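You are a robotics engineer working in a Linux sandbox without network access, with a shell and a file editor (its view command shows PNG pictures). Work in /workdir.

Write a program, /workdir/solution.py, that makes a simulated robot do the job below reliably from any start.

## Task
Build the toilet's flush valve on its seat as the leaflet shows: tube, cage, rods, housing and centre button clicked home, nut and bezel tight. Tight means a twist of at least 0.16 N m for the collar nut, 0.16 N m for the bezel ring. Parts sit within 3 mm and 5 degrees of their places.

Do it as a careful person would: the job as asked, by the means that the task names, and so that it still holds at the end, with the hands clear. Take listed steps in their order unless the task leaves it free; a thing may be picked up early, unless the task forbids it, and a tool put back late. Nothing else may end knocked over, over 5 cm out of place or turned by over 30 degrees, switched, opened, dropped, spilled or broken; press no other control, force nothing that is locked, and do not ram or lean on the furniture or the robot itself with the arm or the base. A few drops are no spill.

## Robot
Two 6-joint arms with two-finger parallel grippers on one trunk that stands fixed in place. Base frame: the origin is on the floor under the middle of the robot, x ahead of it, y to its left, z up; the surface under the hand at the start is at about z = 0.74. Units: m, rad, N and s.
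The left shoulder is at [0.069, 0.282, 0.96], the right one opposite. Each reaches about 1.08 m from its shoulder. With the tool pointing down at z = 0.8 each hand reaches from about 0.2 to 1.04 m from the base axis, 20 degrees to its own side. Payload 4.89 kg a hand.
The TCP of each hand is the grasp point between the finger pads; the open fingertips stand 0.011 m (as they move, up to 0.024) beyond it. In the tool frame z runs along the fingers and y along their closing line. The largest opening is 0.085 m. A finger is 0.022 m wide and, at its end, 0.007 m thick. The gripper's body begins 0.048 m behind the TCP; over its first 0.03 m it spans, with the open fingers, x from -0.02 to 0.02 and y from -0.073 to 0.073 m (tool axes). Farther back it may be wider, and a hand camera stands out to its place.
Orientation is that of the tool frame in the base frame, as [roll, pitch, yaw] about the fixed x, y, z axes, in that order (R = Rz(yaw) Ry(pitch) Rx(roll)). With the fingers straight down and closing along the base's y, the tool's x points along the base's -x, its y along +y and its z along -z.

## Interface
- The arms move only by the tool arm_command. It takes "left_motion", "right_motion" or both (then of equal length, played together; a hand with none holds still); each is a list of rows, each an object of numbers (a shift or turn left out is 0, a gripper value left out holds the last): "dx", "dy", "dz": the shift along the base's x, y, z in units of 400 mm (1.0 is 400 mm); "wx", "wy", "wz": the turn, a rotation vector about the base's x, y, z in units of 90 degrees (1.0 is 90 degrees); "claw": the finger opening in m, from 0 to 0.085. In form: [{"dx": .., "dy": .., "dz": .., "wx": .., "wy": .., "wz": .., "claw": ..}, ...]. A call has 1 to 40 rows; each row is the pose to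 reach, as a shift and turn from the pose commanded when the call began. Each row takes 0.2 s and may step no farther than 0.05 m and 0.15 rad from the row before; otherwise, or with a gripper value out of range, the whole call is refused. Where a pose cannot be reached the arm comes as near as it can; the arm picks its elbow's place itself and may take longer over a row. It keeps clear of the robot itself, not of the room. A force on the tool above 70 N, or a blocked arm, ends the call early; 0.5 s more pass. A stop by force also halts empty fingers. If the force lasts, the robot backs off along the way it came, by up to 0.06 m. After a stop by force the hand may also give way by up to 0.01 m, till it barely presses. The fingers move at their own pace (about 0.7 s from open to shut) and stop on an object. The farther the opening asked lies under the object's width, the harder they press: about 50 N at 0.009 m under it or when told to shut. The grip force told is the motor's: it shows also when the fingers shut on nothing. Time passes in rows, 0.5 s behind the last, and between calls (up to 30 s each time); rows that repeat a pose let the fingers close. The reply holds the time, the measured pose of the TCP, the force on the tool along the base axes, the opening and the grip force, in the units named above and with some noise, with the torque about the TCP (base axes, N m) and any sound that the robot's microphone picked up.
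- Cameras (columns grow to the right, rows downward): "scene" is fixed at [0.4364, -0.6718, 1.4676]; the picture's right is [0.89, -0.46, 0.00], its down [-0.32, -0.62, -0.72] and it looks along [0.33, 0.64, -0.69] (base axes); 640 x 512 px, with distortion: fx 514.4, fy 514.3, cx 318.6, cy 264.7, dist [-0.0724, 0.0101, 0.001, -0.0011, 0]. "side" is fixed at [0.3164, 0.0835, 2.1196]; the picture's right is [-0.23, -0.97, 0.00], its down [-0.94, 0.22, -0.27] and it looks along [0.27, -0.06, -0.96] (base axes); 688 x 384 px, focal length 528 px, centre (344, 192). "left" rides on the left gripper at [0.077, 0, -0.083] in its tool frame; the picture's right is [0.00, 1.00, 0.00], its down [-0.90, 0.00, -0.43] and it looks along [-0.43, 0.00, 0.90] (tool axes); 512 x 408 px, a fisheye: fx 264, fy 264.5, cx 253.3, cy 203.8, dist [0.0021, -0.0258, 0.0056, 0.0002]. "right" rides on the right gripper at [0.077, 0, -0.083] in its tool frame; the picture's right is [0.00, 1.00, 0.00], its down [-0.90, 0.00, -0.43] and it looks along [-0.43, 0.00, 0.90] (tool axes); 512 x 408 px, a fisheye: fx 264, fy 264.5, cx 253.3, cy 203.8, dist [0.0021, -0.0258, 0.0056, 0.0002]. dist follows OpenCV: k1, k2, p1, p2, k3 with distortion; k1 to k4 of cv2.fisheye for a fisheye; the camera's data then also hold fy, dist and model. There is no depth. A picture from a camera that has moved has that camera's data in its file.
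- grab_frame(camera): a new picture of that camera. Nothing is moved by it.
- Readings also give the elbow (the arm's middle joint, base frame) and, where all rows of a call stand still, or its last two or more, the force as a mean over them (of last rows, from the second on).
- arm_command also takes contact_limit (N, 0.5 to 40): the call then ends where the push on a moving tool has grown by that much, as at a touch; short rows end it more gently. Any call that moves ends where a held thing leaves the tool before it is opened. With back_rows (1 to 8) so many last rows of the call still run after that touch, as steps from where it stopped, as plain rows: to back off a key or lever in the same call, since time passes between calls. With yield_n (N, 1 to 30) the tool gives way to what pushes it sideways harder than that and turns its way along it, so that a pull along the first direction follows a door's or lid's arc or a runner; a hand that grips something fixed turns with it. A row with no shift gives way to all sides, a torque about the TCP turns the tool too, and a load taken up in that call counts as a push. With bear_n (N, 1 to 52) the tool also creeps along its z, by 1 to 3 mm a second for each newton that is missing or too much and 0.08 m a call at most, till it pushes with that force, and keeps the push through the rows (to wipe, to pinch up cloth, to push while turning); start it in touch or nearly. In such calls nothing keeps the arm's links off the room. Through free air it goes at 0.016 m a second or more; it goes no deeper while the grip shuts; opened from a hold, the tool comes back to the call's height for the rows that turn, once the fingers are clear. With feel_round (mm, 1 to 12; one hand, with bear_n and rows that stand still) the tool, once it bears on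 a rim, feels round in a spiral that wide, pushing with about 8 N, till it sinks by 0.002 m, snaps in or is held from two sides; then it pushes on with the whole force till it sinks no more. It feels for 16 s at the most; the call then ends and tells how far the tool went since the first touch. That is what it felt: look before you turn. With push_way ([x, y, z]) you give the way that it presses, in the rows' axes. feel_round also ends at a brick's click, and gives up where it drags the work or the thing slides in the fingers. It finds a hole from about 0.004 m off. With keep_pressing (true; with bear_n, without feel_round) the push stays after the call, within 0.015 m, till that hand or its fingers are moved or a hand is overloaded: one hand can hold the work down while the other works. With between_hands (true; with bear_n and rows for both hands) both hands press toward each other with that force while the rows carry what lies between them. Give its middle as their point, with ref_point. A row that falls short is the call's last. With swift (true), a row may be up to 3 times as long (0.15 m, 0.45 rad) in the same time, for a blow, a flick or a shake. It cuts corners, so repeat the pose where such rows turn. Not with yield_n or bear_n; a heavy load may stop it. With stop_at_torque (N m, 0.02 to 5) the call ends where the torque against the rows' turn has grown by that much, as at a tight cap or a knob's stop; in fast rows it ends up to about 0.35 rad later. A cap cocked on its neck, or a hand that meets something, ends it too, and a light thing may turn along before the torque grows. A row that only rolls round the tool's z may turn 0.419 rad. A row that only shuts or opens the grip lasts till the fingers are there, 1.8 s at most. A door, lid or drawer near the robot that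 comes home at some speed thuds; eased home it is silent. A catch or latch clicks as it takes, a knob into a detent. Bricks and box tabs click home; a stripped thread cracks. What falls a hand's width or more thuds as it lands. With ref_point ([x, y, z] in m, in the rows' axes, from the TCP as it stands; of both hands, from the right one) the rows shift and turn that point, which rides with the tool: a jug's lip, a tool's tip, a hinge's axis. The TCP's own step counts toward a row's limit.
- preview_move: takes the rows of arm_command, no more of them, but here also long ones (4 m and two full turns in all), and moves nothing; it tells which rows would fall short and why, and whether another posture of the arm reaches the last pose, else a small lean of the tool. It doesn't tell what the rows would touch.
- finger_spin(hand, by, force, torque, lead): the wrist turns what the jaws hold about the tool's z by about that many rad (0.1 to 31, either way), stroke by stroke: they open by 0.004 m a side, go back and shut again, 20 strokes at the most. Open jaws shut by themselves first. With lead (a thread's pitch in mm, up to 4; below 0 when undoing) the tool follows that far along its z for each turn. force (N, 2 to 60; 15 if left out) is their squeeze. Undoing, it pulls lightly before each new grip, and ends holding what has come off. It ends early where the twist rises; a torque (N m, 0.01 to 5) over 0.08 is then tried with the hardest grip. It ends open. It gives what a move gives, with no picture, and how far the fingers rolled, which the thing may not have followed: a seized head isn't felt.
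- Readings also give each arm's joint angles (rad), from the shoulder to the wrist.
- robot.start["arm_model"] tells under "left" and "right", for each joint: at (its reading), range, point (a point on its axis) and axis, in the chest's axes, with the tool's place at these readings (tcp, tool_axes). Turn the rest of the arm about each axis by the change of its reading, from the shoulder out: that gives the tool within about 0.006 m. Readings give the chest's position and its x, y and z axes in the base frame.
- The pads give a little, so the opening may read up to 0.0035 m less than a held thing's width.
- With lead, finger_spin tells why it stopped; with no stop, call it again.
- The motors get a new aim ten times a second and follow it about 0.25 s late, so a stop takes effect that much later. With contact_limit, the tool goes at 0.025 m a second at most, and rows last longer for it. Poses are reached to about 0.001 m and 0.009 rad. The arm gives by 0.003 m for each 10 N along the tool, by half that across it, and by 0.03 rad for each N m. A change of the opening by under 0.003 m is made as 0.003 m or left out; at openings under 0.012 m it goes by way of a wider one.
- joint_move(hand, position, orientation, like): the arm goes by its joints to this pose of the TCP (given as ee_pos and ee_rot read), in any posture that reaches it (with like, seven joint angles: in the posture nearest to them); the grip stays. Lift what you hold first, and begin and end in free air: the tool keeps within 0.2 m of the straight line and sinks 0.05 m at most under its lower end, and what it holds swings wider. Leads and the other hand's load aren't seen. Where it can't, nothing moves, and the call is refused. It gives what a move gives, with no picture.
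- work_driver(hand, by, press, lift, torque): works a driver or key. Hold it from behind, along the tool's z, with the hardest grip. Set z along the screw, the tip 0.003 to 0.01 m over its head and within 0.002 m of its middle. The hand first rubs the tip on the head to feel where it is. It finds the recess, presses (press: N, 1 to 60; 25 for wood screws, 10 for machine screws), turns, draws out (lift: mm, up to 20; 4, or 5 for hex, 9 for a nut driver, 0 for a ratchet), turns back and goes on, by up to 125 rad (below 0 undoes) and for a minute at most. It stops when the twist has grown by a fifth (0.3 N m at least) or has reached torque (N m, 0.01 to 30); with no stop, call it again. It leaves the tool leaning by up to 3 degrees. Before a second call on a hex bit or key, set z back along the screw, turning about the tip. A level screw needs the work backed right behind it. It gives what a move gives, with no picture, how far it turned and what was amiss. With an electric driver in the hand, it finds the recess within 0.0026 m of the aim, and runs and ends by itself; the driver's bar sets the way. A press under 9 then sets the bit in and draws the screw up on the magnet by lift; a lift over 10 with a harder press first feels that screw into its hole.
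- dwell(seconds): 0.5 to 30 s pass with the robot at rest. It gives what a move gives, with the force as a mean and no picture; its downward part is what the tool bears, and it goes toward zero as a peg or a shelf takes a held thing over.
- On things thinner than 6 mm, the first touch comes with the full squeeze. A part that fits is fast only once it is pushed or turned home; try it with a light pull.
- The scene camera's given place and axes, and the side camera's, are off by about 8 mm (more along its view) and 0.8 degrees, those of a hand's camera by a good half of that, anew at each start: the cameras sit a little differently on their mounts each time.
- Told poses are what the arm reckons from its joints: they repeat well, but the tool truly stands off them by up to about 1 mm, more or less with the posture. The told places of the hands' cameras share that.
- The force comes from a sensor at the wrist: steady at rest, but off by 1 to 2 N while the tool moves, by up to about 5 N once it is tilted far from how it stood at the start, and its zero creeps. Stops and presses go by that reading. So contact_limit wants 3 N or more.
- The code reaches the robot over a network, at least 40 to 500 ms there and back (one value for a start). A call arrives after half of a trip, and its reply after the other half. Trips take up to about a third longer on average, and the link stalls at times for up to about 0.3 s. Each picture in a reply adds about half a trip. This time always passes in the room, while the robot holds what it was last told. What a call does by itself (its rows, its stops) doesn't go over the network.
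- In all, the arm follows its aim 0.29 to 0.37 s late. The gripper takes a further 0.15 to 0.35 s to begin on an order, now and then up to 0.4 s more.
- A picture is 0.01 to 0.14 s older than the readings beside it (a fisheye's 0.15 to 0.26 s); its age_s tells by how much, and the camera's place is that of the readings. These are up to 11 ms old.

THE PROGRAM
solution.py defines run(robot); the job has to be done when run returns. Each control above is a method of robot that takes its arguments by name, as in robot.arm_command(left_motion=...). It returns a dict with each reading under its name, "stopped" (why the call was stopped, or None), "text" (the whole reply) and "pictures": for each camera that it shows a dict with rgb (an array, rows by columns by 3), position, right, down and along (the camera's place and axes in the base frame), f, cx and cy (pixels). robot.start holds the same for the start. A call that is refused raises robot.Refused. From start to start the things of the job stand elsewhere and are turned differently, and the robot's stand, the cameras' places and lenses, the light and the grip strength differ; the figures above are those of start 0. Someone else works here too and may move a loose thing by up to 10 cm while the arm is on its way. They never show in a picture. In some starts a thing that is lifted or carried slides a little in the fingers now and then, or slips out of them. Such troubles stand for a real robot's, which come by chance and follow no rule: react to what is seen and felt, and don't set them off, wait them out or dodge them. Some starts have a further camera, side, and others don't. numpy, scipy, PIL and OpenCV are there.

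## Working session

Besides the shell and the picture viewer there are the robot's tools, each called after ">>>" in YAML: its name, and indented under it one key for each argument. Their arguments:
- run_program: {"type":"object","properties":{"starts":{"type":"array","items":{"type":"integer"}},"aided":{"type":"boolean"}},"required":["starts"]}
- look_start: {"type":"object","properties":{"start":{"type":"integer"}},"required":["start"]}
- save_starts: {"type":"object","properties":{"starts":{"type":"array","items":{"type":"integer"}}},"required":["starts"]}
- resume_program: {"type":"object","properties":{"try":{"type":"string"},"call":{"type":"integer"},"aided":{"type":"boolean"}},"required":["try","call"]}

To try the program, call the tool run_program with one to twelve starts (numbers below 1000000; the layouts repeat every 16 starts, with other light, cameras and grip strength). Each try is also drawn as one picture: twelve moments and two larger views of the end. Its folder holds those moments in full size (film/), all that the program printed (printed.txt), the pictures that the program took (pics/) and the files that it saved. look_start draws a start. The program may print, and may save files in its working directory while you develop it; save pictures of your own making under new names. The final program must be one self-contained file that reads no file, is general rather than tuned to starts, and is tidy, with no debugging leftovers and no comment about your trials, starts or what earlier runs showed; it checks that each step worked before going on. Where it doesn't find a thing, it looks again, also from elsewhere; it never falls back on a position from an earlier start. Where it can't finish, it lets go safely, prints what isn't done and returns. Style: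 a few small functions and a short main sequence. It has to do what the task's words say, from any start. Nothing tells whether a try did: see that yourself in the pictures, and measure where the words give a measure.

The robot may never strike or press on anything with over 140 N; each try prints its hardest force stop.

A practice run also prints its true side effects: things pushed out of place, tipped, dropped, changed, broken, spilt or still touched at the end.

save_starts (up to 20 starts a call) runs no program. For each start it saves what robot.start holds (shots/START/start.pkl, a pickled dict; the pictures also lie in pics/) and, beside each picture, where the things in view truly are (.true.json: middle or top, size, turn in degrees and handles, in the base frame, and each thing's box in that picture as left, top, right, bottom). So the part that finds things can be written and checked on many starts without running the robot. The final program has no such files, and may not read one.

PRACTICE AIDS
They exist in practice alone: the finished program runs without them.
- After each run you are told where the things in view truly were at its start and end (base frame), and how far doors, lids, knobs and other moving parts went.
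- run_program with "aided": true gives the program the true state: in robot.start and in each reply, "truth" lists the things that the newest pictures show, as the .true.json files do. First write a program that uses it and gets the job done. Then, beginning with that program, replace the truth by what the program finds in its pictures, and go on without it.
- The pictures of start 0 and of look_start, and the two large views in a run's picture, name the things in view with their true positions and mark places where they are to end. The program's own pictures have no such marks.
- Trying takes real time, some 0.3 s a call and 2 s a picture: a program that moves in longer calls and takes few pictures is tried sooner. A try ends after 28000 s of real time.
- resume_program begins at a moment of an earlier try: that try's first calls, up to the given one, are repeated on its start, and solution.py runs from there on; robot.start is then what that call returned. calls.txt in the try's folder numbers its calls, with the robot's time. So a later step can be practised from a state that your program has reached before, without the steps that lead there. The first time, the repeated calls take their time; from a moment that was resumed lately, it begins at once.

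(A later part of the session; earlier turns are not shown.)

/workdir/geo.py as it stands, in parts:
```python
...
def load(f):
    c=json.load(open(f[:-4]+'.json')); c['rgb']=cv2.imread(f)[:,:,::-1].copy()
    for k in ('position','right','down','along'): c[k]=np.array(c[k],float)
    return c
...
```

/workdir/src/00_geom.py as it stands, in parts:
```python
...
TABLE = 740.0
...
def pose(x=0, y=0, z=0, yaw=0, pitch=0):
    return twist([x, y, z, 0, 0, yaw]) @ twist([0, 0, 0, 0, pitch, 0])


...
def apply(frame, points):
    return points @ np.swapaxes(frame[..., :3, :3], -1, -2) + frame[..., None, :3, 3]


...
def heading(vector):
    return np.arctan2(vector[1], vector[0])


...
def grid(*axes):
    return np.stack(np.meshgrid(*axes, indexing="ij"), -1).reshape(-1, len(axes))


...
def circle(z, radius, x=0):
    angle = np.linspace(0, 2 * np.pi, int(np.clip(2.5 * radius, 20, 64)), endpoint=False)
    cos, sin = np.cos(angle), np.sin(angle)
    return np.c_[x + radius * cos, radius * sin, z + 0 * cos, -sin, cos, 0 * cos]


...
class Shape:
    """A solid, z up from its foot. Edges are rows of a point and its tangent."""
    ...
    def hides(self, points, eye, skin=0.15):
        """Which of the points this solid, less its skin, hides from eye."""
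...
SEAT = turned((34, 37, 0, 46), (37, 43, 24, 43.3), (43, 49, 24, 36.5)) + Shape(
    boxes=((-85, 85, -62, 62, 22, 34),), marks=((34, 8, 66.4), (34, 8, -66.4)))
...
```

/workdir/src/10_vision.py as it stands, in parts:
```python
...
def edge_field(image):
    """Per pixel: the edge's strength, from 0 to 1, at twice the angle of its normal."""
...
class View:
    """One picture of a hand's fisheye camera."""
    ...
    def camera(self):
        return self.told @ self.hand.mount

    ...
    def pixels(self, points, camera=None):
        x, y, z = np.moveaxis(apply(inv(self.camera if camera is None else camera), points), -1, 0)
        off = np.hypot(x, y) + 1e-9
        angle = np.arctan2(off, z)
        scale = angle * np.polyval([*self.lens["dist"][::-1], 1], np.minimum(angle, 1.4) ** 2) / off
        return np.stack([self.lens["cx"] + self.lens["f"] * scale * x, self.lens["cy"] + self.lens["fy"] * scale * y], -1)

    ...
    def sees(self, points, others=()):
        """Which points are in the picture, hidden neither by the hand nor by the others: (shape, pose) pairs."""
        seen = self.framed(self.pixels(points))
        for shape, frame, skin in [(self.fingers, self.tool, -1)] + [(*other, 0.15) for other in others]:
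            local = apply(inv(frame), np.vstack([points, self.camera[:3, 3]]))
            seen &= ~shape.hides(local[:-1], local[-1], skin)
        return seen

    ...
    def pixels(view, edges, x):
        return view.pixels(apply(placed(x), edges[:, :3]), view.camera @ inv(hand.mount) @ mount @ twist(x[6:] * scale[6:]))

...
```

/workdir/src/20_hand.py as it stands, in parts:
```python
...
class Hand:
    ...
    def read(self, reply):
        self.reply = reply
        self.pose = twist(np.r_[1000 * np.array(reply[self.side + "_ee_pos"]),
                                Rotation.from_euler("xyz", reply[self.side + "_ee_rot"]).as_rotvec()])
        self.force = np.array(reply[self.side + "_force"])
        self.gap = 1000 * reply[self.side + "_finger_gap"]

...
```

>>> run_program:
  starts: [8,9,10,11,12,13,14,15]

```text
start 8: the program ran to its end; ended at 45 s after 28 calls; force stops 0; side effects: none; picture: runs/007_start8/film.png
truly, at the start (base frame, m): seal disc middle [0.398, 0.092, 0.752], turned -160.0 degrees; ring float middle [0.412, 0.527, 0.755], turned 48.0 degrees; stop collar middle [0.49, 0.503, 0.748], turned -151.0 degrees; small float middle [0.451, 0.365, 0.756], turned -64.0 degrees; slider weight middle [0.341, 0.267, 0.751], turned -152.0 degrees; top bridge middle [0.55, -0.342, 0.745], turned 75.0 degrees; ring button middle [0.406, -0.09, 0.754], turned -154.0 degrees; overflow tube middle [0.706, 0.247, 0.83], turned -109.0 degrees; valve cage middle [0.424, 0.247, 0.786], turned -91.0 degrees; guide rod middle [0.69, 0.202, 0.787], turned -109.0 degrees; guide rod middle [0.676, 0.162, 0.787], turned -109.0 degrees; collar nut middle [0.71, 0.06, 0.746], turned -64.0 degrees; button housing middle [0.503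, -0.169, 0.756], turned 80.0 degrees; centre button middle [0.387, -0.203, 0.75], turned 113.0 degrees; bezel ring middle [0.663, -0.068, 0.747], turned -13.0 degrees; parts holder middle [0.692, 0.207, 0.751], turned -109.0 degrees
truly, at the end (base frame, m): seal disc middle [0.398, 0.092, 0.752], turned -160.0 degrees; ring float middle [0.412, 0.527, 0.755], turned 48.0 degrees; stop collar middle [0.49, 0.503, 0.748], turned -151.0 degrees; small float middle [0.451, 0.365, 0.756], turned -64.0 degrees; slider weight middle [0.341, 0.267, 0.751], turned -152.0 degrees; top bridge middle [0.55, -0.342, 0.745], turned 75.0 degrees; ring button middle [0.406, -0.09, 0.754], turned -154.0 degrees; overflow tube middle [0.706, 0.247, 0.83], turned -109.0 degrees; valve cage middle [0.424, 0.247, 0.786], turned -91.0 degrees; guide rod middle [0.69, 0.202, 0.787], turned -109.0 degrees; guide rod middle [0.676, 0.162, 0.787], turned -109.0 degrees; collar nut middle [0.71, 0.06, 0.746], turned -64.0 degrees; button housing middle [0.503, -0.169, 0.756], turned 80.0 degrees; centre button middle [0.387, -0.203, 0.75], turned 113.0 degrees; bezel ring middle [0.663, -0.068, 0.747], turned -13.0 degrees

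start 9: the program ran to its end; ended at 46 s after 28 calls; force stops 0; side effects: none; picture: runs/007_start9/film.png
truly, at the start (base frame, m): seal disc middle [0.583, 0.05, 0.752], turned 159.0 degrees; ring float middle [0.805, 0.112, 0.755], turned 37.0 degrees; stop collar middle [0.789, 0.299, 0.748], turned 106.0 degrees; small float middle [0.547, 0.189, 0.756], turned -37.0 degrees; slider weight middle [0.581, 0.25, 0.751], turned -162.0 degrees; top bridge middle [0.674, -0.224, 0.745], turned 101.0 degrees; ring button middle [0.697, -0.347, 0.754], turned -144.0 degrees; overflow tube middle [0.71, 0.244, 0.83], turned -121.0 degrees; valve cage middle [0.863, -0.008, 0.786], turned 112.0 degrees; guide rod middle [0.685, 0.203, 0.787], turned -121.0 degrees; guide rod middle [0.663, 0.167, 0.787], turned -121.0 degrees; collar nut middle [0.582, -0.112, 0.746], turned -26.0 degrees; button housing middle [0.753, -0.187, 0.756], turned -159.0 degrees; centre button middle [0.875, -0.367, 0.75], turned -136.0 degrees; bezel ring middle [0.853, -0.234, 0.747], turned 175.0 degrees; parts holder middle [0.688, 0.208, 0.751], turned -121.0 degrees
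truly, at the end (base frame, m): seal disc middle [0.583, 0.05, 0.752], turned 159.0 degrees; ring float middle [0.805, 0.112, 0.755], turned 37.0 degrees; stop collar middle [0.789, 0.299, 0.748], turned 106.0 degrees; small float middle [0.547, 0.189, 0.756], turned -37.0 degrees; slider weight middle [0.581, 0.25, 0.751], turned -162.0 degrees; top bridge middle [0.674, -0.224, 0.745], turned 101.0 degrees; ring button middle [0.697, -0.347, 0.754], turned -144.0 degrees; overflow tube middle [0.71, 0.244, 0.83], turned -121.0 degrees; valve cage middle [0.863, -0.008, 0.786], turned 112.0 degrees; guide rod middle [0.685, 0.203, 0.787], turned -121.0 degrees; guide rod middle [0.663, 0.167, 0.787], turned -121.0 degrees; collar nut middle [0.582, -0.112, 0.746], turned -26.0 degrees; button housing middle [0.753, -0.187, 0.756], turned -159.0 degrees; centre button middle [0.875, -0.367, 0.75], turned -136.0 degrees; bezel ring middle [0.853, -0.234, 0.747], turned 175.0 degrees

start 10: the program ran to its end; ended at 51 s after 28 calls; force stops 0; side effects: none; picture: runs/007_start10/film.png
truly, at the start (base frame, m): seal disc middle [0.752, -0.117, 0.752], turned -47.0 degrees; ring float middle [0.506, 0.053, 0.755], turned 107.0 degrees; stop collar middle [0.583, 0.142, 0.748], turned 69.0 degrees; small float middle [0.816, 0.081, 0.756], turned -111.0 degrees; slider weight middle [0.525, 0.205, 0.751], turned -83.0 degrees; top bridge middle [0.505, -0.159, 0.745], turned -117.0 degrees; ring button middle [0.64, -0.246, 0.754], turned 33.0 degrees; overflow tube middle [0.696, 0.27, 0.83], turned -85.0 degrees; valve cage middle [0.695, 0.075, 0.786], turned 109.0 degrees; guide rod middle [0.7, 0.222, 0.787], turned -85.0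 degrees; guide rod middle [0.704, 0.18, 0.787], turned -85.0 degrees; collar nut middle [0.597, -0.409, 0.746], turned 7.0 degrees; button housing middle [0.643, -0.333, 0.756], turned -32.0 degrees; centre button middle [0.486, -0.299, 0.75], turned -39.0 degrees; bezel ring middle [0.599, -0.543, 0.747], turned 97.0 degrees; parts holder middle [0.7, 0.228, 0.751], turned -85.0 degrees
truly, at the end (base frame, m): seal disc middle [0.752, -0.117, 0.752], turned -47.0 degrees; ring float middle [0.506, 0.053, 0.755], turned 107.0 degrees; stop collar middle [0.583, 0.142, 0.748], turned 69.0 degrees; small float middle [0.816, 0.081, 0.756], turned -111.0 degrees; slider weight middle [0.525, 0.205, 0.751], turned -83.0 degrees; top bridge middle [0.505, -0.159, 0.745], turned -117.0 degrees; ring button middle [0.64, -0.246, 0.754], turned 33.0 degrees; overflow tube middle [0.696, 0.27, 0.83], turned -85.0 degrees; valve cage middle [0.695, 0.075, 0.786], turned 109.0 degrees; guide rod middle [0.7, 0.222, 0.787], turned -85.0 degrees; guide rod middle [0.704, 0.18, 0.787], turned -85.0 degrees; collar nut middle [0.597, -0.409, 0.746], turned 7.0 degrees; button housing middle [0.643, -0.333, 0.756], turned -32.0 degrees; centre button middle [0.486, -0.299, 0.75], turned -39.0 degrees; bezel ring middle [0.599, -0.543, 0.747], turned 97.0 degrees

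start 11: the program ran to its end; ended at 51 s after 28 calls; force stops 0; side effects: none; picture: runs/007_start11/film.png
truly, at the start (base frame, m): seal disc middle [0.659, 0.17, 0.752], turned 40.0 degrees; ring float middle [0.421, 0.284, 0.755], turned 50.0 degrees; stop collar middle [0.422, 0.143, 0.748], turned -24.0 degrees; small float middle [0.73, 0.029, 0.756], turned -52.0 degrees; slider weight middle [0.502, 0.111, 0.751], turned 167.0 degrees; top bridge middle [0.486, -0.273, 0.745], turned -108.0 degrees; ring button middle [0.43, -0.445, 0.754], turned 33.0 degrees; overflow tube middle [0.547, 0.287, 0.83], turned -95.0 degrees; valve cage middle [0.695, -0.093, 0.786], turned 5.0 degrees; guide rod middle [0.543, 0.239, 0.787], turned -95.0 degrees; guide rod middle [0.54, 0.197, 0.787], turned -95.0 degrees; collar nut middle [0.645, -0.228, 0.746], turned -8.0 degrees; button housing middle [0.458, -0.053, 0.756], turned 11.0 degrees; centre button middle [0.393, -0.255, 0.75], turned 18.0 degrees; bezel ring middle [0.738, -0.244, 0.747], turned 171.0 degrees; parts holder middle [0.544, 0.245, 0.751], turned -95.0 degrees
truly, at the end (base frame, m): seal disc middle [0.659, 0.17, 0.752], turned 40.0 degrees; ring float middle [0.421, 0.284, 0.755], turned 50.0 degrees; stop collar middle [0.422, 0.143, 0.748], turned -24.0 degrees; small float middle [0.73, 0.029, 0.756], turned -52.0 degrees; slider weight middle [0.502, 0.111, 0.751], turned 167.0 degrees; top bridge middle [0.486, -0.273, 0.745], turned -108.0 degrees; ring button middle [0.43, -0.445, 0.754], turned 33.0 degrees; overflow tube middle [0.547, 0.287, 0.83], turned -95.0 degrees; valve cage middle [0.695, -0.093, 0.786], turned 5.0 degrees; guide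 rod middle [0.543, 0.239, 0.787], turned -95.0 degrees; guide rod middle [0.54, 0.197, 0.787], turned -95.0 degrees; collar nut middle [0.645, -0.228, 0.746], turned -8.0 degrees; button housing middle [0.458, -0.053, 0.756], turned 11.0 degrees; centre button middle [0.393, -0.255, 0.75], turned 18.0 degrees; bezel ring middle [0.738, -0.244, 0.747], turned 171.0 degrees; parts holder middle [0.544, 0.245, 0.751], turned -95.0 degrees

start 12: the program ran to its end; ended at 48 s after 28 calls; force stops 0; side effects: none; picture: runs/007_start12/film.png
truly, at the start (base frame, m): seal disc middle [0.816, -0.054, 0.752], turned 158.0 degrees; ring float middle [0.51, -0.11, 0.755], turned -124.0 degrees; stop collar middle [0.592, 0.211, 0.748], turned -54.0 degrees; small float middle [0.786, 0.328, 0.756], turned -50.0 degrees; slider weight middle [0.573, 0.28, 0.751], turned -83.0 degrees; top bridge middle [0.569, -0.004, 0.745], turned -84.0 degrees; ring button middle [0.699, -0.434, 0.754], turned 52.0 degrees; overflow tube middle [0.721, 0.157, 0.83], turned -120.0 degrees; valve cage middle [0.826, 0.179, 0.786], turned -96.0 degrees; guide rod middle [0.697, 0.115, 0.787], turned -120.0 degrees; guide rod middle [0.676, 0.079, 0.787], turned -120.0 degrees; collar nut middle [0.542, -0.344, 0.746], turned 29.0 degrees; button housing middle [0.664, -0.269, 0.756], turned -25.0 degrees; centre button middle [0.572, -0.219, 0.75], turned 106.0 degrees; bezel ring middle [0.791, -0.187, 0.747], turned 32.0 degrees; parts holder middle [0.7, 0.12, 0.751], turned -120.0 degrees
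truly, at the end (base frame, m): seal disc middle [0.816, -0.054, 0.752], turned 158.0 degrees; ring float middle [0.51, -0.11, 0.755], turned -124.0 degrees; stop collar middle [0.592, 0.211, 0.748], turned -54.0 degrees; small float middle [0.786, 0.328, 0.756], turned -50.0 degrees; slider weight middle [0.573, 0.28, 0.751], turned -83.0 degrees; top bridge middle [0.569, -0.004, 0.745], turned -84.0 degrees; ring button middle [0.699, -0.434, 0.754], turned 52.0 degrees; overflow tube middle [0.721, 0.157, 0.83], turned -120.0 degrees; valve cage middle [0.826, 0.179, 0.786], turned -96.0 degrees; guide rod middle [0.697, 0.115, 0.787], turned -120.0 degrees; guide rod middle [0.676, 0.079, 0.787], turned -120.0 degrees; collar nut middle [0.542, -0.344, 0.746], turned 29.0 degrees; button housing middle [0.664, -0.269, 0.756], turned -25.0 degrees; centre button middle [0.572, -0.219, 0.75], turned 106.0 degrees; bezel ring middle [0.791, -0.187, 0.747], turned 32.0 degrees

start 13: the program ran to its end; ended at 43 s after 28 calls; force stops 0; side effects: none; picture: runs/007_start13/film.png
truly, at the start (base frame, m): seal disc middle [0.844, 0.236, 0.752], turned -83.0 degrees; ring float middle [0.653, 0.114, 0.755], turned -169.0 degrees; stop collar middle [0.551, 0.335, 0.748], turned -99.0 degrees; small float middle [0.822, 0.358, 0.756], turned 14.0 degrees; slider weight middle [0.828, 0.041, 0.751], turned -105.0 degrees; top bridge middle [0.53, -0.435, 0.745], turned -123.0 degrees; ring button middle [0.799, -0.298, 0.754], turned 61.0 degrees; overflow tube middle [0.614, 0.319, 0.83], turned -65.0 degrees; valve cage middle [0.527, -0.053, 0.786], turned 30.0 degrees; guide rod middle [0.635, 0.276, 0.787], turned -65.0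 degrees; guide rod middle [0.653, 0.238, 0.787], turned -65.0 degrees; collar nut middle [0.775, -0.053, 0.746], turned -100.0 degrees; button housing middle [0.609, -0.303, 0.756], turned -5.0 degrees; centre button middle [0.641, -0.485, 0.75], turned 147.0 degrees; bezel ring middle [0.686, -0.21, 0.747], turned 167.0 degrees; parts holder middle [0.632, 0.281, 0.751], turned -65.0 degrees
truly, at the end (base frame, m): seal disc middle [0.844, 0.236, 0.752], turned -83.0 degrees; ring float middle [0.653, 0.114, 0.755], turned -169.0 degrees; stop collar middle [0.551, 0.335, 0.748], turned -99.0 degrees; small float middle [0.822, 0.358, 0.756], turned 14.0 degrees; slider weight middle [0.828, 0.041, 0.751], turned -105.0 degrees; top bridge middle [0.53, -0.435, 0.745], turned -123.0 degrees; ring button middle [0.799, -0.298, 0.754], turned 61.0 degrees; overflow tube middle [0.614, 0.319, 0.83], turned -65.0 degrees; valve cage middle [0.527, -0.053, 0.786], turned 30.0 degrees; guide rod middle [0.635, 0.276, 0.787], turned -65.0 degrees; guide rod middle [0.653, 0.238, 0.787], turned -65.0 degrees; collar nut middle [0.775, -0.053, 0.746], turned -100.0 degrees; button housing middle [0.609, -0.303, 0.756], turned -5.0 degrees; centre button middle [0.641, -0.485, 0.75], turned 147.0 degrees; bezel ring middle [0.686, -0.21, 0.747], turned 167.0 degrees; parts holder middle [0.632, 0.281, 0.751], turned -65.0 degrees

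start 14: the program ran to its end; ended at 45 s after 28 calls; force stops 0; side effects: none; picture: runs/007_start14/film.png
truly, at the start (base frame, m): seal disc middle [0.575, 0.012, 0.752], turned -89.0 degrees; ring float middle [0.613, 0.17, 0.755], turned 58.0 degrees; stop collar middle [0.646, 0.002, 0.748], turned 145.0 degrees; small float middle [0.626, 0.322, 0.756], turned 14.0 degrees; slider weight middle [0.657, 0.257, 0.751], turned -59.0 degrees; top bridge middle [0.8, -0.146, 0.745], turned -1.0 degrees; ring button middle [0.743, -0.265, 0.754], turned -81.0 degrees; overflow tube middle [0.74, 0.289, 0.83], turned -70.0 degrees; valve cage middle [0.893, 0.28, 0.786], turned -115.0 degrees; guide rod middle [0.757, 0.244, 0.787], turned -70.0 degrees; guide rod middle [0.772, 0.205, 0.787], turned -70.0 degrees; collar nut middle [0.574, -0.231, 0.746], turned -40.0 degrees; button housing middle [0.658, -0.136, 0.756], turned 180.0 degrees; centre button middle [0.642, -0.322, 0.75], turned -118.0 degrees; bezel ring middle [0.838, 0.026, 0.747], turned -46.0 degrees; parts holder middle [0.755, 0.25, 0.751], turned -70.0 degrees
truly, at the end (base frame, m): seal disc middle [0.575, 0.012, 0.752], turned -89.0 degrees; ring float middle [0.613, 0.17, 0.755], turned 58.0 degrees; stop collar middle [0.646, 0.002, 0.748], turned 145.0 degrees; small float middle [0.626, 0.322, 0.756], turned 14.0 degrees; slider weight middle [0.657, 0.257, 0.751], turned -59.0 degrees; top bridge middle [0.8, -0.146, 0.745], turned -1.0 degrees; ring button middle [0.743, -0.265, 0.754], turned -81.0 degrees; overflow tube middle [0.74, 0.289, 0.83], turned -70.0 degrees; valve cage middle [0.893, 0.28, 0.786], turned -115.0 degrees; guide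 rod middle [0.757, 0.244, 0.787], turned -70.0 degrees; guide rod middle [0.772, 0.205, 0.787], turned -70.0 degrees; collar nut middle [0.574, -0.231, 0.746], turned -40.0 degrees; button housing middle [0.658, -0.136, 0.756], turned 180.0 degrees; centre button middle [0.642, -0.322, 0.75], turned -118.0 degrees; bezel ring middle [0.838, 0.026, 0.747], turned -46.0 degrees

start 15: the program ran to its end; ended at 42 s after 28 calls; force stops 0; side effects: none; picture: runs/007_start15/film.png
truly, at the start (base frame, m): seal disc middle [0.444, 0.18, 0.752], turned -158.0 degrees; ring float middle [0.529, 0.339, 0.755], turned -20.0 degrees; stop collar middle [0.498, 0.028, 0.748], turned -39.0 degrees; small float middle [0.544, 0.237, 0.756], turned -165.0 degrees; slider weight middle [0.528, 0.132, 0.751], turned 84.0 degrees; top bridge middle [0.741, -0.073, 0.745], turned -114.0 degrees; ring button middle [0.482, -0.3, 0.754], turned 167.0 degrees; overflow tube middle [0.702, 0.315, 0.83], turned -109.0 degrees; valve cage middle [0.724, 0.101, 0.786], turned 177.0 degrees; guide rod middle [0.686, 0.27, 0.787], turned -109.0 degrees; guide rod middle [0.672, 0.23, 0.787], turned -109.0 degrees; collar nut middle [0.415, -0.181, 0.746], turned 146.0 degrees; button housing middle [0.623, -0.164, 0.756], turned -112.0 degrees; centre button middle [0.438, -0.009, 0.75], turned 51.0 degrees; bezel ring middle [0.505, -0.205, 0.747], turned 13.0 degrees; leaflet middle [0.909, -0.111, 0.873], turned -90.0 degrees
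truly, at the end (base frame, m): seal disc middle [0.444, 0.18, 0.752], turned -158.0 degrees; ring float middle [0.529, 0.339, 0.755], turned -20.0 degrees; stop collar middle [0.498, 0.028, 0.748], turned -39.0 degrees; small float middle [0.544, 0.237, 0.756], turned -165.0 degrees; slider weight middle [0.528, 0.132, 0.751], turned 84.0 degrees; top bridge middle [0.741, -0.073, 0.745], turned -114.0 degrees; ring button middle [0.482, -0.3, 0.754], turned 167.0 degrees; overflow tube middle [0.702, 0.315, 0.83], turned -109.0 degrees; valve cage middle [0.724, 0.101, 0.786], turned 177.0 degrees; guide rod middle [0.686, 0.27, 0.787], turned -109.0 degrees; guide rod middle [0.672, 0.23, 0.787], turned -109.0 degrees; collar nut middle [0.415, -0.181, 0.746], turned 146.0 degrees; button housing middle [0.623, -0.164, 0.756], turned -112.0 degrees; centre button middle [0.438, -0.009, 0.75], turned 51.0 degrees; bezel ring middle [0.505, -0.205, 0.747], turned 13.0 degrees
```

```bash
cd /workdir; cat > src/15_survey.py <<'EOF'

# ---------------------------------------------------------------- the table from above

class Survey:
    """Pictures laid together into plans of the table, one for each height."""
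    STEP = 1.5
    X, Y = np.arange(230, 1120, STEP), np.arange(-720, 720, STEP)

    def __init__(self, views):
        self.views, self.layers = views, {}

    def layer(self, height):
        """Edge field and colour at a height over the table."""
        if height not in self.layers:
            size = len(self.X), len(self.Y)
            field, colour, total = np.zeros(size, np.complex64), np.zeros((*size, 3), np.float32), np.zeros(size, np.float32)
            for view in self.views:
                eye = view.camera[:3, 3]
                reach = 0.85 * (eye[2] - TABLE - height)
                window = tuple(slice(*np.searchsorted(axis, (at - reach, at + reach))) for axis, at in zip((self.X, self.Y), eye))
                xs, ys = self.X[window[0]], self.Y[window[1]]
                if min(len(xs), len(ys)) < 16:
                    continue
                points = grid(xs, ys, [TABLE + height]).reshape(len(xs), len(ys), 3)
                at = view.pixels(points).astype(np.float32)
                plan = cv2.remap(view.rgb, at[..., 0], at[..., 1], cv2.INTER_LINEAR)
                coarse = points[::6, ::6]
                seen = view.sees(coarse.reshape(-1, 3)).reshape(coarse.shape[:2]).astype(np.float32)
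                weight = cv2.resize(cv2.erode(seen, np.ones((3, 3))), plan.shape[1::-1])
                weight *= np.clip(1.6 - 1.6 * norm(points[..., :2] - eye[:2], axis=-1) / reach, 0, 1)
                field[window] += weight * edge_field(plan)
                colour[window] += weight[..., None] * plan
                total[window] += weight
            self.layers[height] = field / (total + 0.1), (colour / (total[..., None] + 1e-6)).astype(np.uint8)
        return self.layers[height]

    def scores(self, edges):
        """The match of these edges at every place of the table."""
        out = np.zeros((len(self.X), len(self.Y)), np.float32)
        heights = 2 * np.rint(edges[:, 2] / 2).astype(int)
        for height in set(heights):
            own = edges[heights == height]
            cells = np.rint(own[:, :2] / self.STEP).astype(int)
            half = abs(cells).max()
            kernel = np.zeros((2 * half + 1,) * 2, np.complex64)
            np.add.at(kernel, tuple((cells + half).T), (own[:, 3:5] @ (-1, 1j)) ** 2)
            field = self.layer(height)[0]
            out += cv2.filter2D(field.real, -1, kernel.real) + cv2.filter2D(field.imag, -1, kernel.imag)
        return out / len(edges)

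    def candidates(self, shape, yaws, count=6):
        """The places at which the shape's top edges match best, as (score, pose)."""
        edges = shape.creases
        for eye in grid((-150, 150), (-150, 150), [500]):
            edges = edges[~shape.hides(edges[:, :3], eye)]
        scores = np.array([self.scores(np.hstack([apply(pose(yaw=yaw), edges[:, i:i + 3]) for i in (0, 3)])) for yaw in yaws])
        best, found = scores.max(0), []
        for _ in range(count):
            i, j = np.unravel_index(best.argmax(), best.shape)
            found.append((best[i, j], pose(self.X[i], self.Y[j], TABLE, yaws[scores[:, i, j].argmax()])))
            cv2.circle(best, (int(j), int(i)), 10, -1, -1)
        return found

EOF
cat > dev.py <<'EOF'
"""offline helpers"""
import glob, pickle, json, time, types, sys
def build(parts=None):
    src=''.join(open(f).read() for f in sorted(glob.glob('/workdir/src/*.py')))
    m=types.ModuleType('sol'); sys.modules['sol']=m; exec(compile(src,'sol','exec'),m.__dict__); return m
S=build()
import numpy as np, cv2
class FakeHand:
    def __init__(s,side): s.side=side; s.mount=np.eye(4); s.gap=85
def overview(i):
    hands={s:FakeHand(s) for s in('left','right')}
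    log=pickle.load(open(glob.glob(f'/workdir/runs/00[67]_start{i}/overview.pkl')[0],'rb'))
    return hands,[S.View(hands[s],p) for s,g,p in log]
def truth(i):
    seen={}
    for f in glob.glob(f'/workdir/shots/{i}/pics/*.true.json'):
        for t in json.load(open(f))['things']: seen[(t['name'],tuple(t['centre']))]=t
    return list(seen.values())
def sheet(ims,n,f):
    ims=list(ims)
    while len(ims)%n: ims.append(np.zeros_like(ims[0]))
    cv2.imwrite(f,np.vstack([np.hstack(ims[i:i+n]) for i in range(0,len(ims),n)]))
EOF
cat > tmp/t1.py <<'EOF'
import sys; sys.path.insert(0,'/workdir')
from dev import *
ims=[];out={}
for i in range(16):
    hands,views=overview(i); t=time.time()
    sv=S.Survey(views)
    seat=S.Shape(boxes=S.SEAT.boxes,marks=S.SEAT.marks+((34,46,0),))
    c=sv.candidates(seat,np.radians(np.arange(0,180,4)),3)
    print(i,[(round(float(s),2),np.round(p[:2,3]).tolist(),round(np.degrees(S.heading(p[:,0])))) for s,p in c],round(time.time()-t,1))
    ims.append(cv2.resize(sv.layer(0)[1][::-1,::-1,::-1],None,fx=.5,fy=.5,interpolation=cv2.INTER_AREA))
sheet(ims,4,'tmp/a.png')
EOF
python3 tmp/t1.py
```

```text
0 [(0.76, [719.0, -50.0], 92), (0.37, [734.0, -52.0], 80), (0.32, [704.0, -54.0], 104)] 2.7
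1 [(0.76, [562.0, 99.0], 88), (0.38, [576.0, 100.0], 88), (0.31, [544.0, 99.0], 92)] 2.5
2 [(0.78, [622.0, 0.0], 92), (0.38, [638.0, 0.0], 88), (0.34, [620.0, -15.0], 92)] 2.5
3 [(0.66, [671.0, 99.0], 92), (0.32, [656.0, 100.0], 92), (0.3, [689.0, 99.0], 88)] 2.4
4 [(0.71, [622.0, 52.0], 92), (0.36, [636.0, 51.0], 92), (0.32, [606.0, 51.0], 80)] 2.5
5 [(0.55, [626.0, -54.0], 88), (0.41, [610.0, -56.0], 88), (0.32, [641.0, -56.0], 92)] 2.3
6 [(0.71, [671.0, 98.0], 92), (0.33, [686.0, 99.0], 88), (0.32, [816.0, 82.0], 0)] 2.5
7 [(0.76, [722.0, 48.0], 88), (0.34, [738.0, 48.0], 92), (0.31, [706.0, 48.0], 88)] 2.5
8 [(0.75, [518.0, 50.0], 92), (0.37, [533.0, 51.0], 92), (0.32, [502.0, 50.0], 88)] 2.4
9 [(0.74, [716.0, -51.0], 92), (0.36, [731.0, -50.0], 80), (0.32, [701.0, -52.0], 80)] 2.2
10 [(0.74, [623.0, -100.0], 92), (0.37, [638.0, -99.0], 88), (0.33, [608.0, -99.0], 100)] 2.3
11 [(0.73, [570.0, -50.0], 92), (0.37, [586.0, -48.0], 80), (0.32, [556.0, -51.0], 80)] 2.1
12 [(0.7, [670.0, -104.0], 88), (0.35, [684.0, -105.0], 80), (0.3, [654.0, -106.0], 104)] 2.5
13 [(0.7, [664.0, -51.0], 88), (0.39, [678.0, -52.0], 92), (0.32, [648.0, -50.0], 100)] 2.4
14 [(0.72, [718.0, -3.0], 88), (0.36, [732.0, -8.0], 76), (0.31, [702.0, -6.0], 100)] 2.3
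15 [(0.73, [570.0, 2.0], 92), (0.37, [587.0, 2.0], 92), (0.31, [556.0, 0.0], 80)] 2.3
```

View /workdir/tmp/a.png

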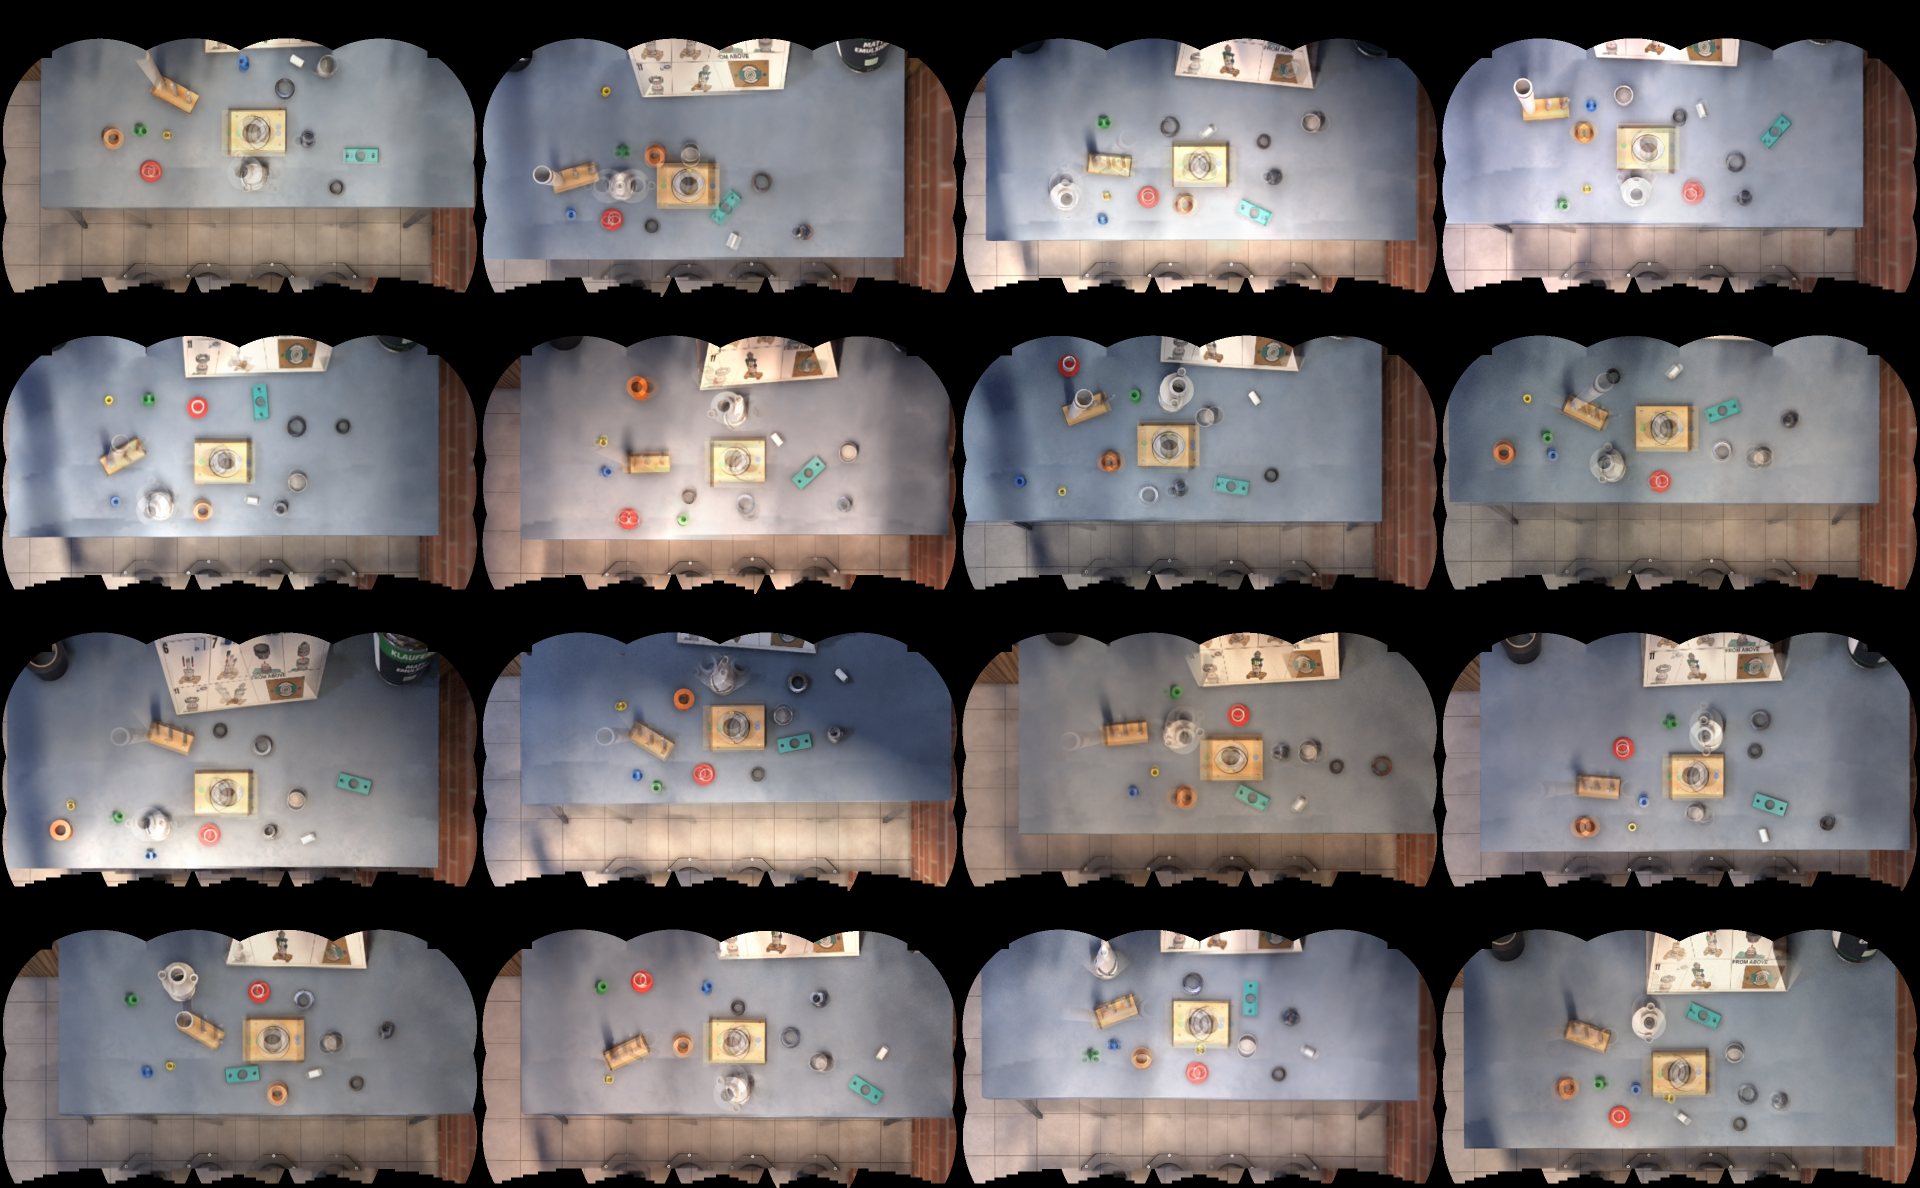

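```bash
cd /workdir; ls; ls src tmp runs; wc -l src/*.py
```

```text
dev.py
geo.py
lib0.py
pics
runs
shots
solution.py
src
start0
tmp
runs:
002_start10
003_start15
004_start15
005_start15
006_start0
006_start1
006_start2
006_start3
006_start4
006_start5
006_start6
006_start7
007_start10
007_start11
007_start12
007_start13
007_start14
007_start15
007_start8
007_start9

src:
00_geom.py
10_vision.py
15_survey.py
20_hand.py

tmp:
a.png
b.png
cal.py
cal15.pkl
fit.py
g.py
l0.png
l1.png
l2.png
l3.png
l4.png
leaf.png
m.py
meas.py
meas2.py
rect.py
sc0.png
sc1.png
sc2.png
sc3.png
survey_main.py
t1.py
  206 src/00_geom.py
  144 src/10_vision.py
   63 src/15_survey.py
   61 src/20_hand.py
  474 total
```

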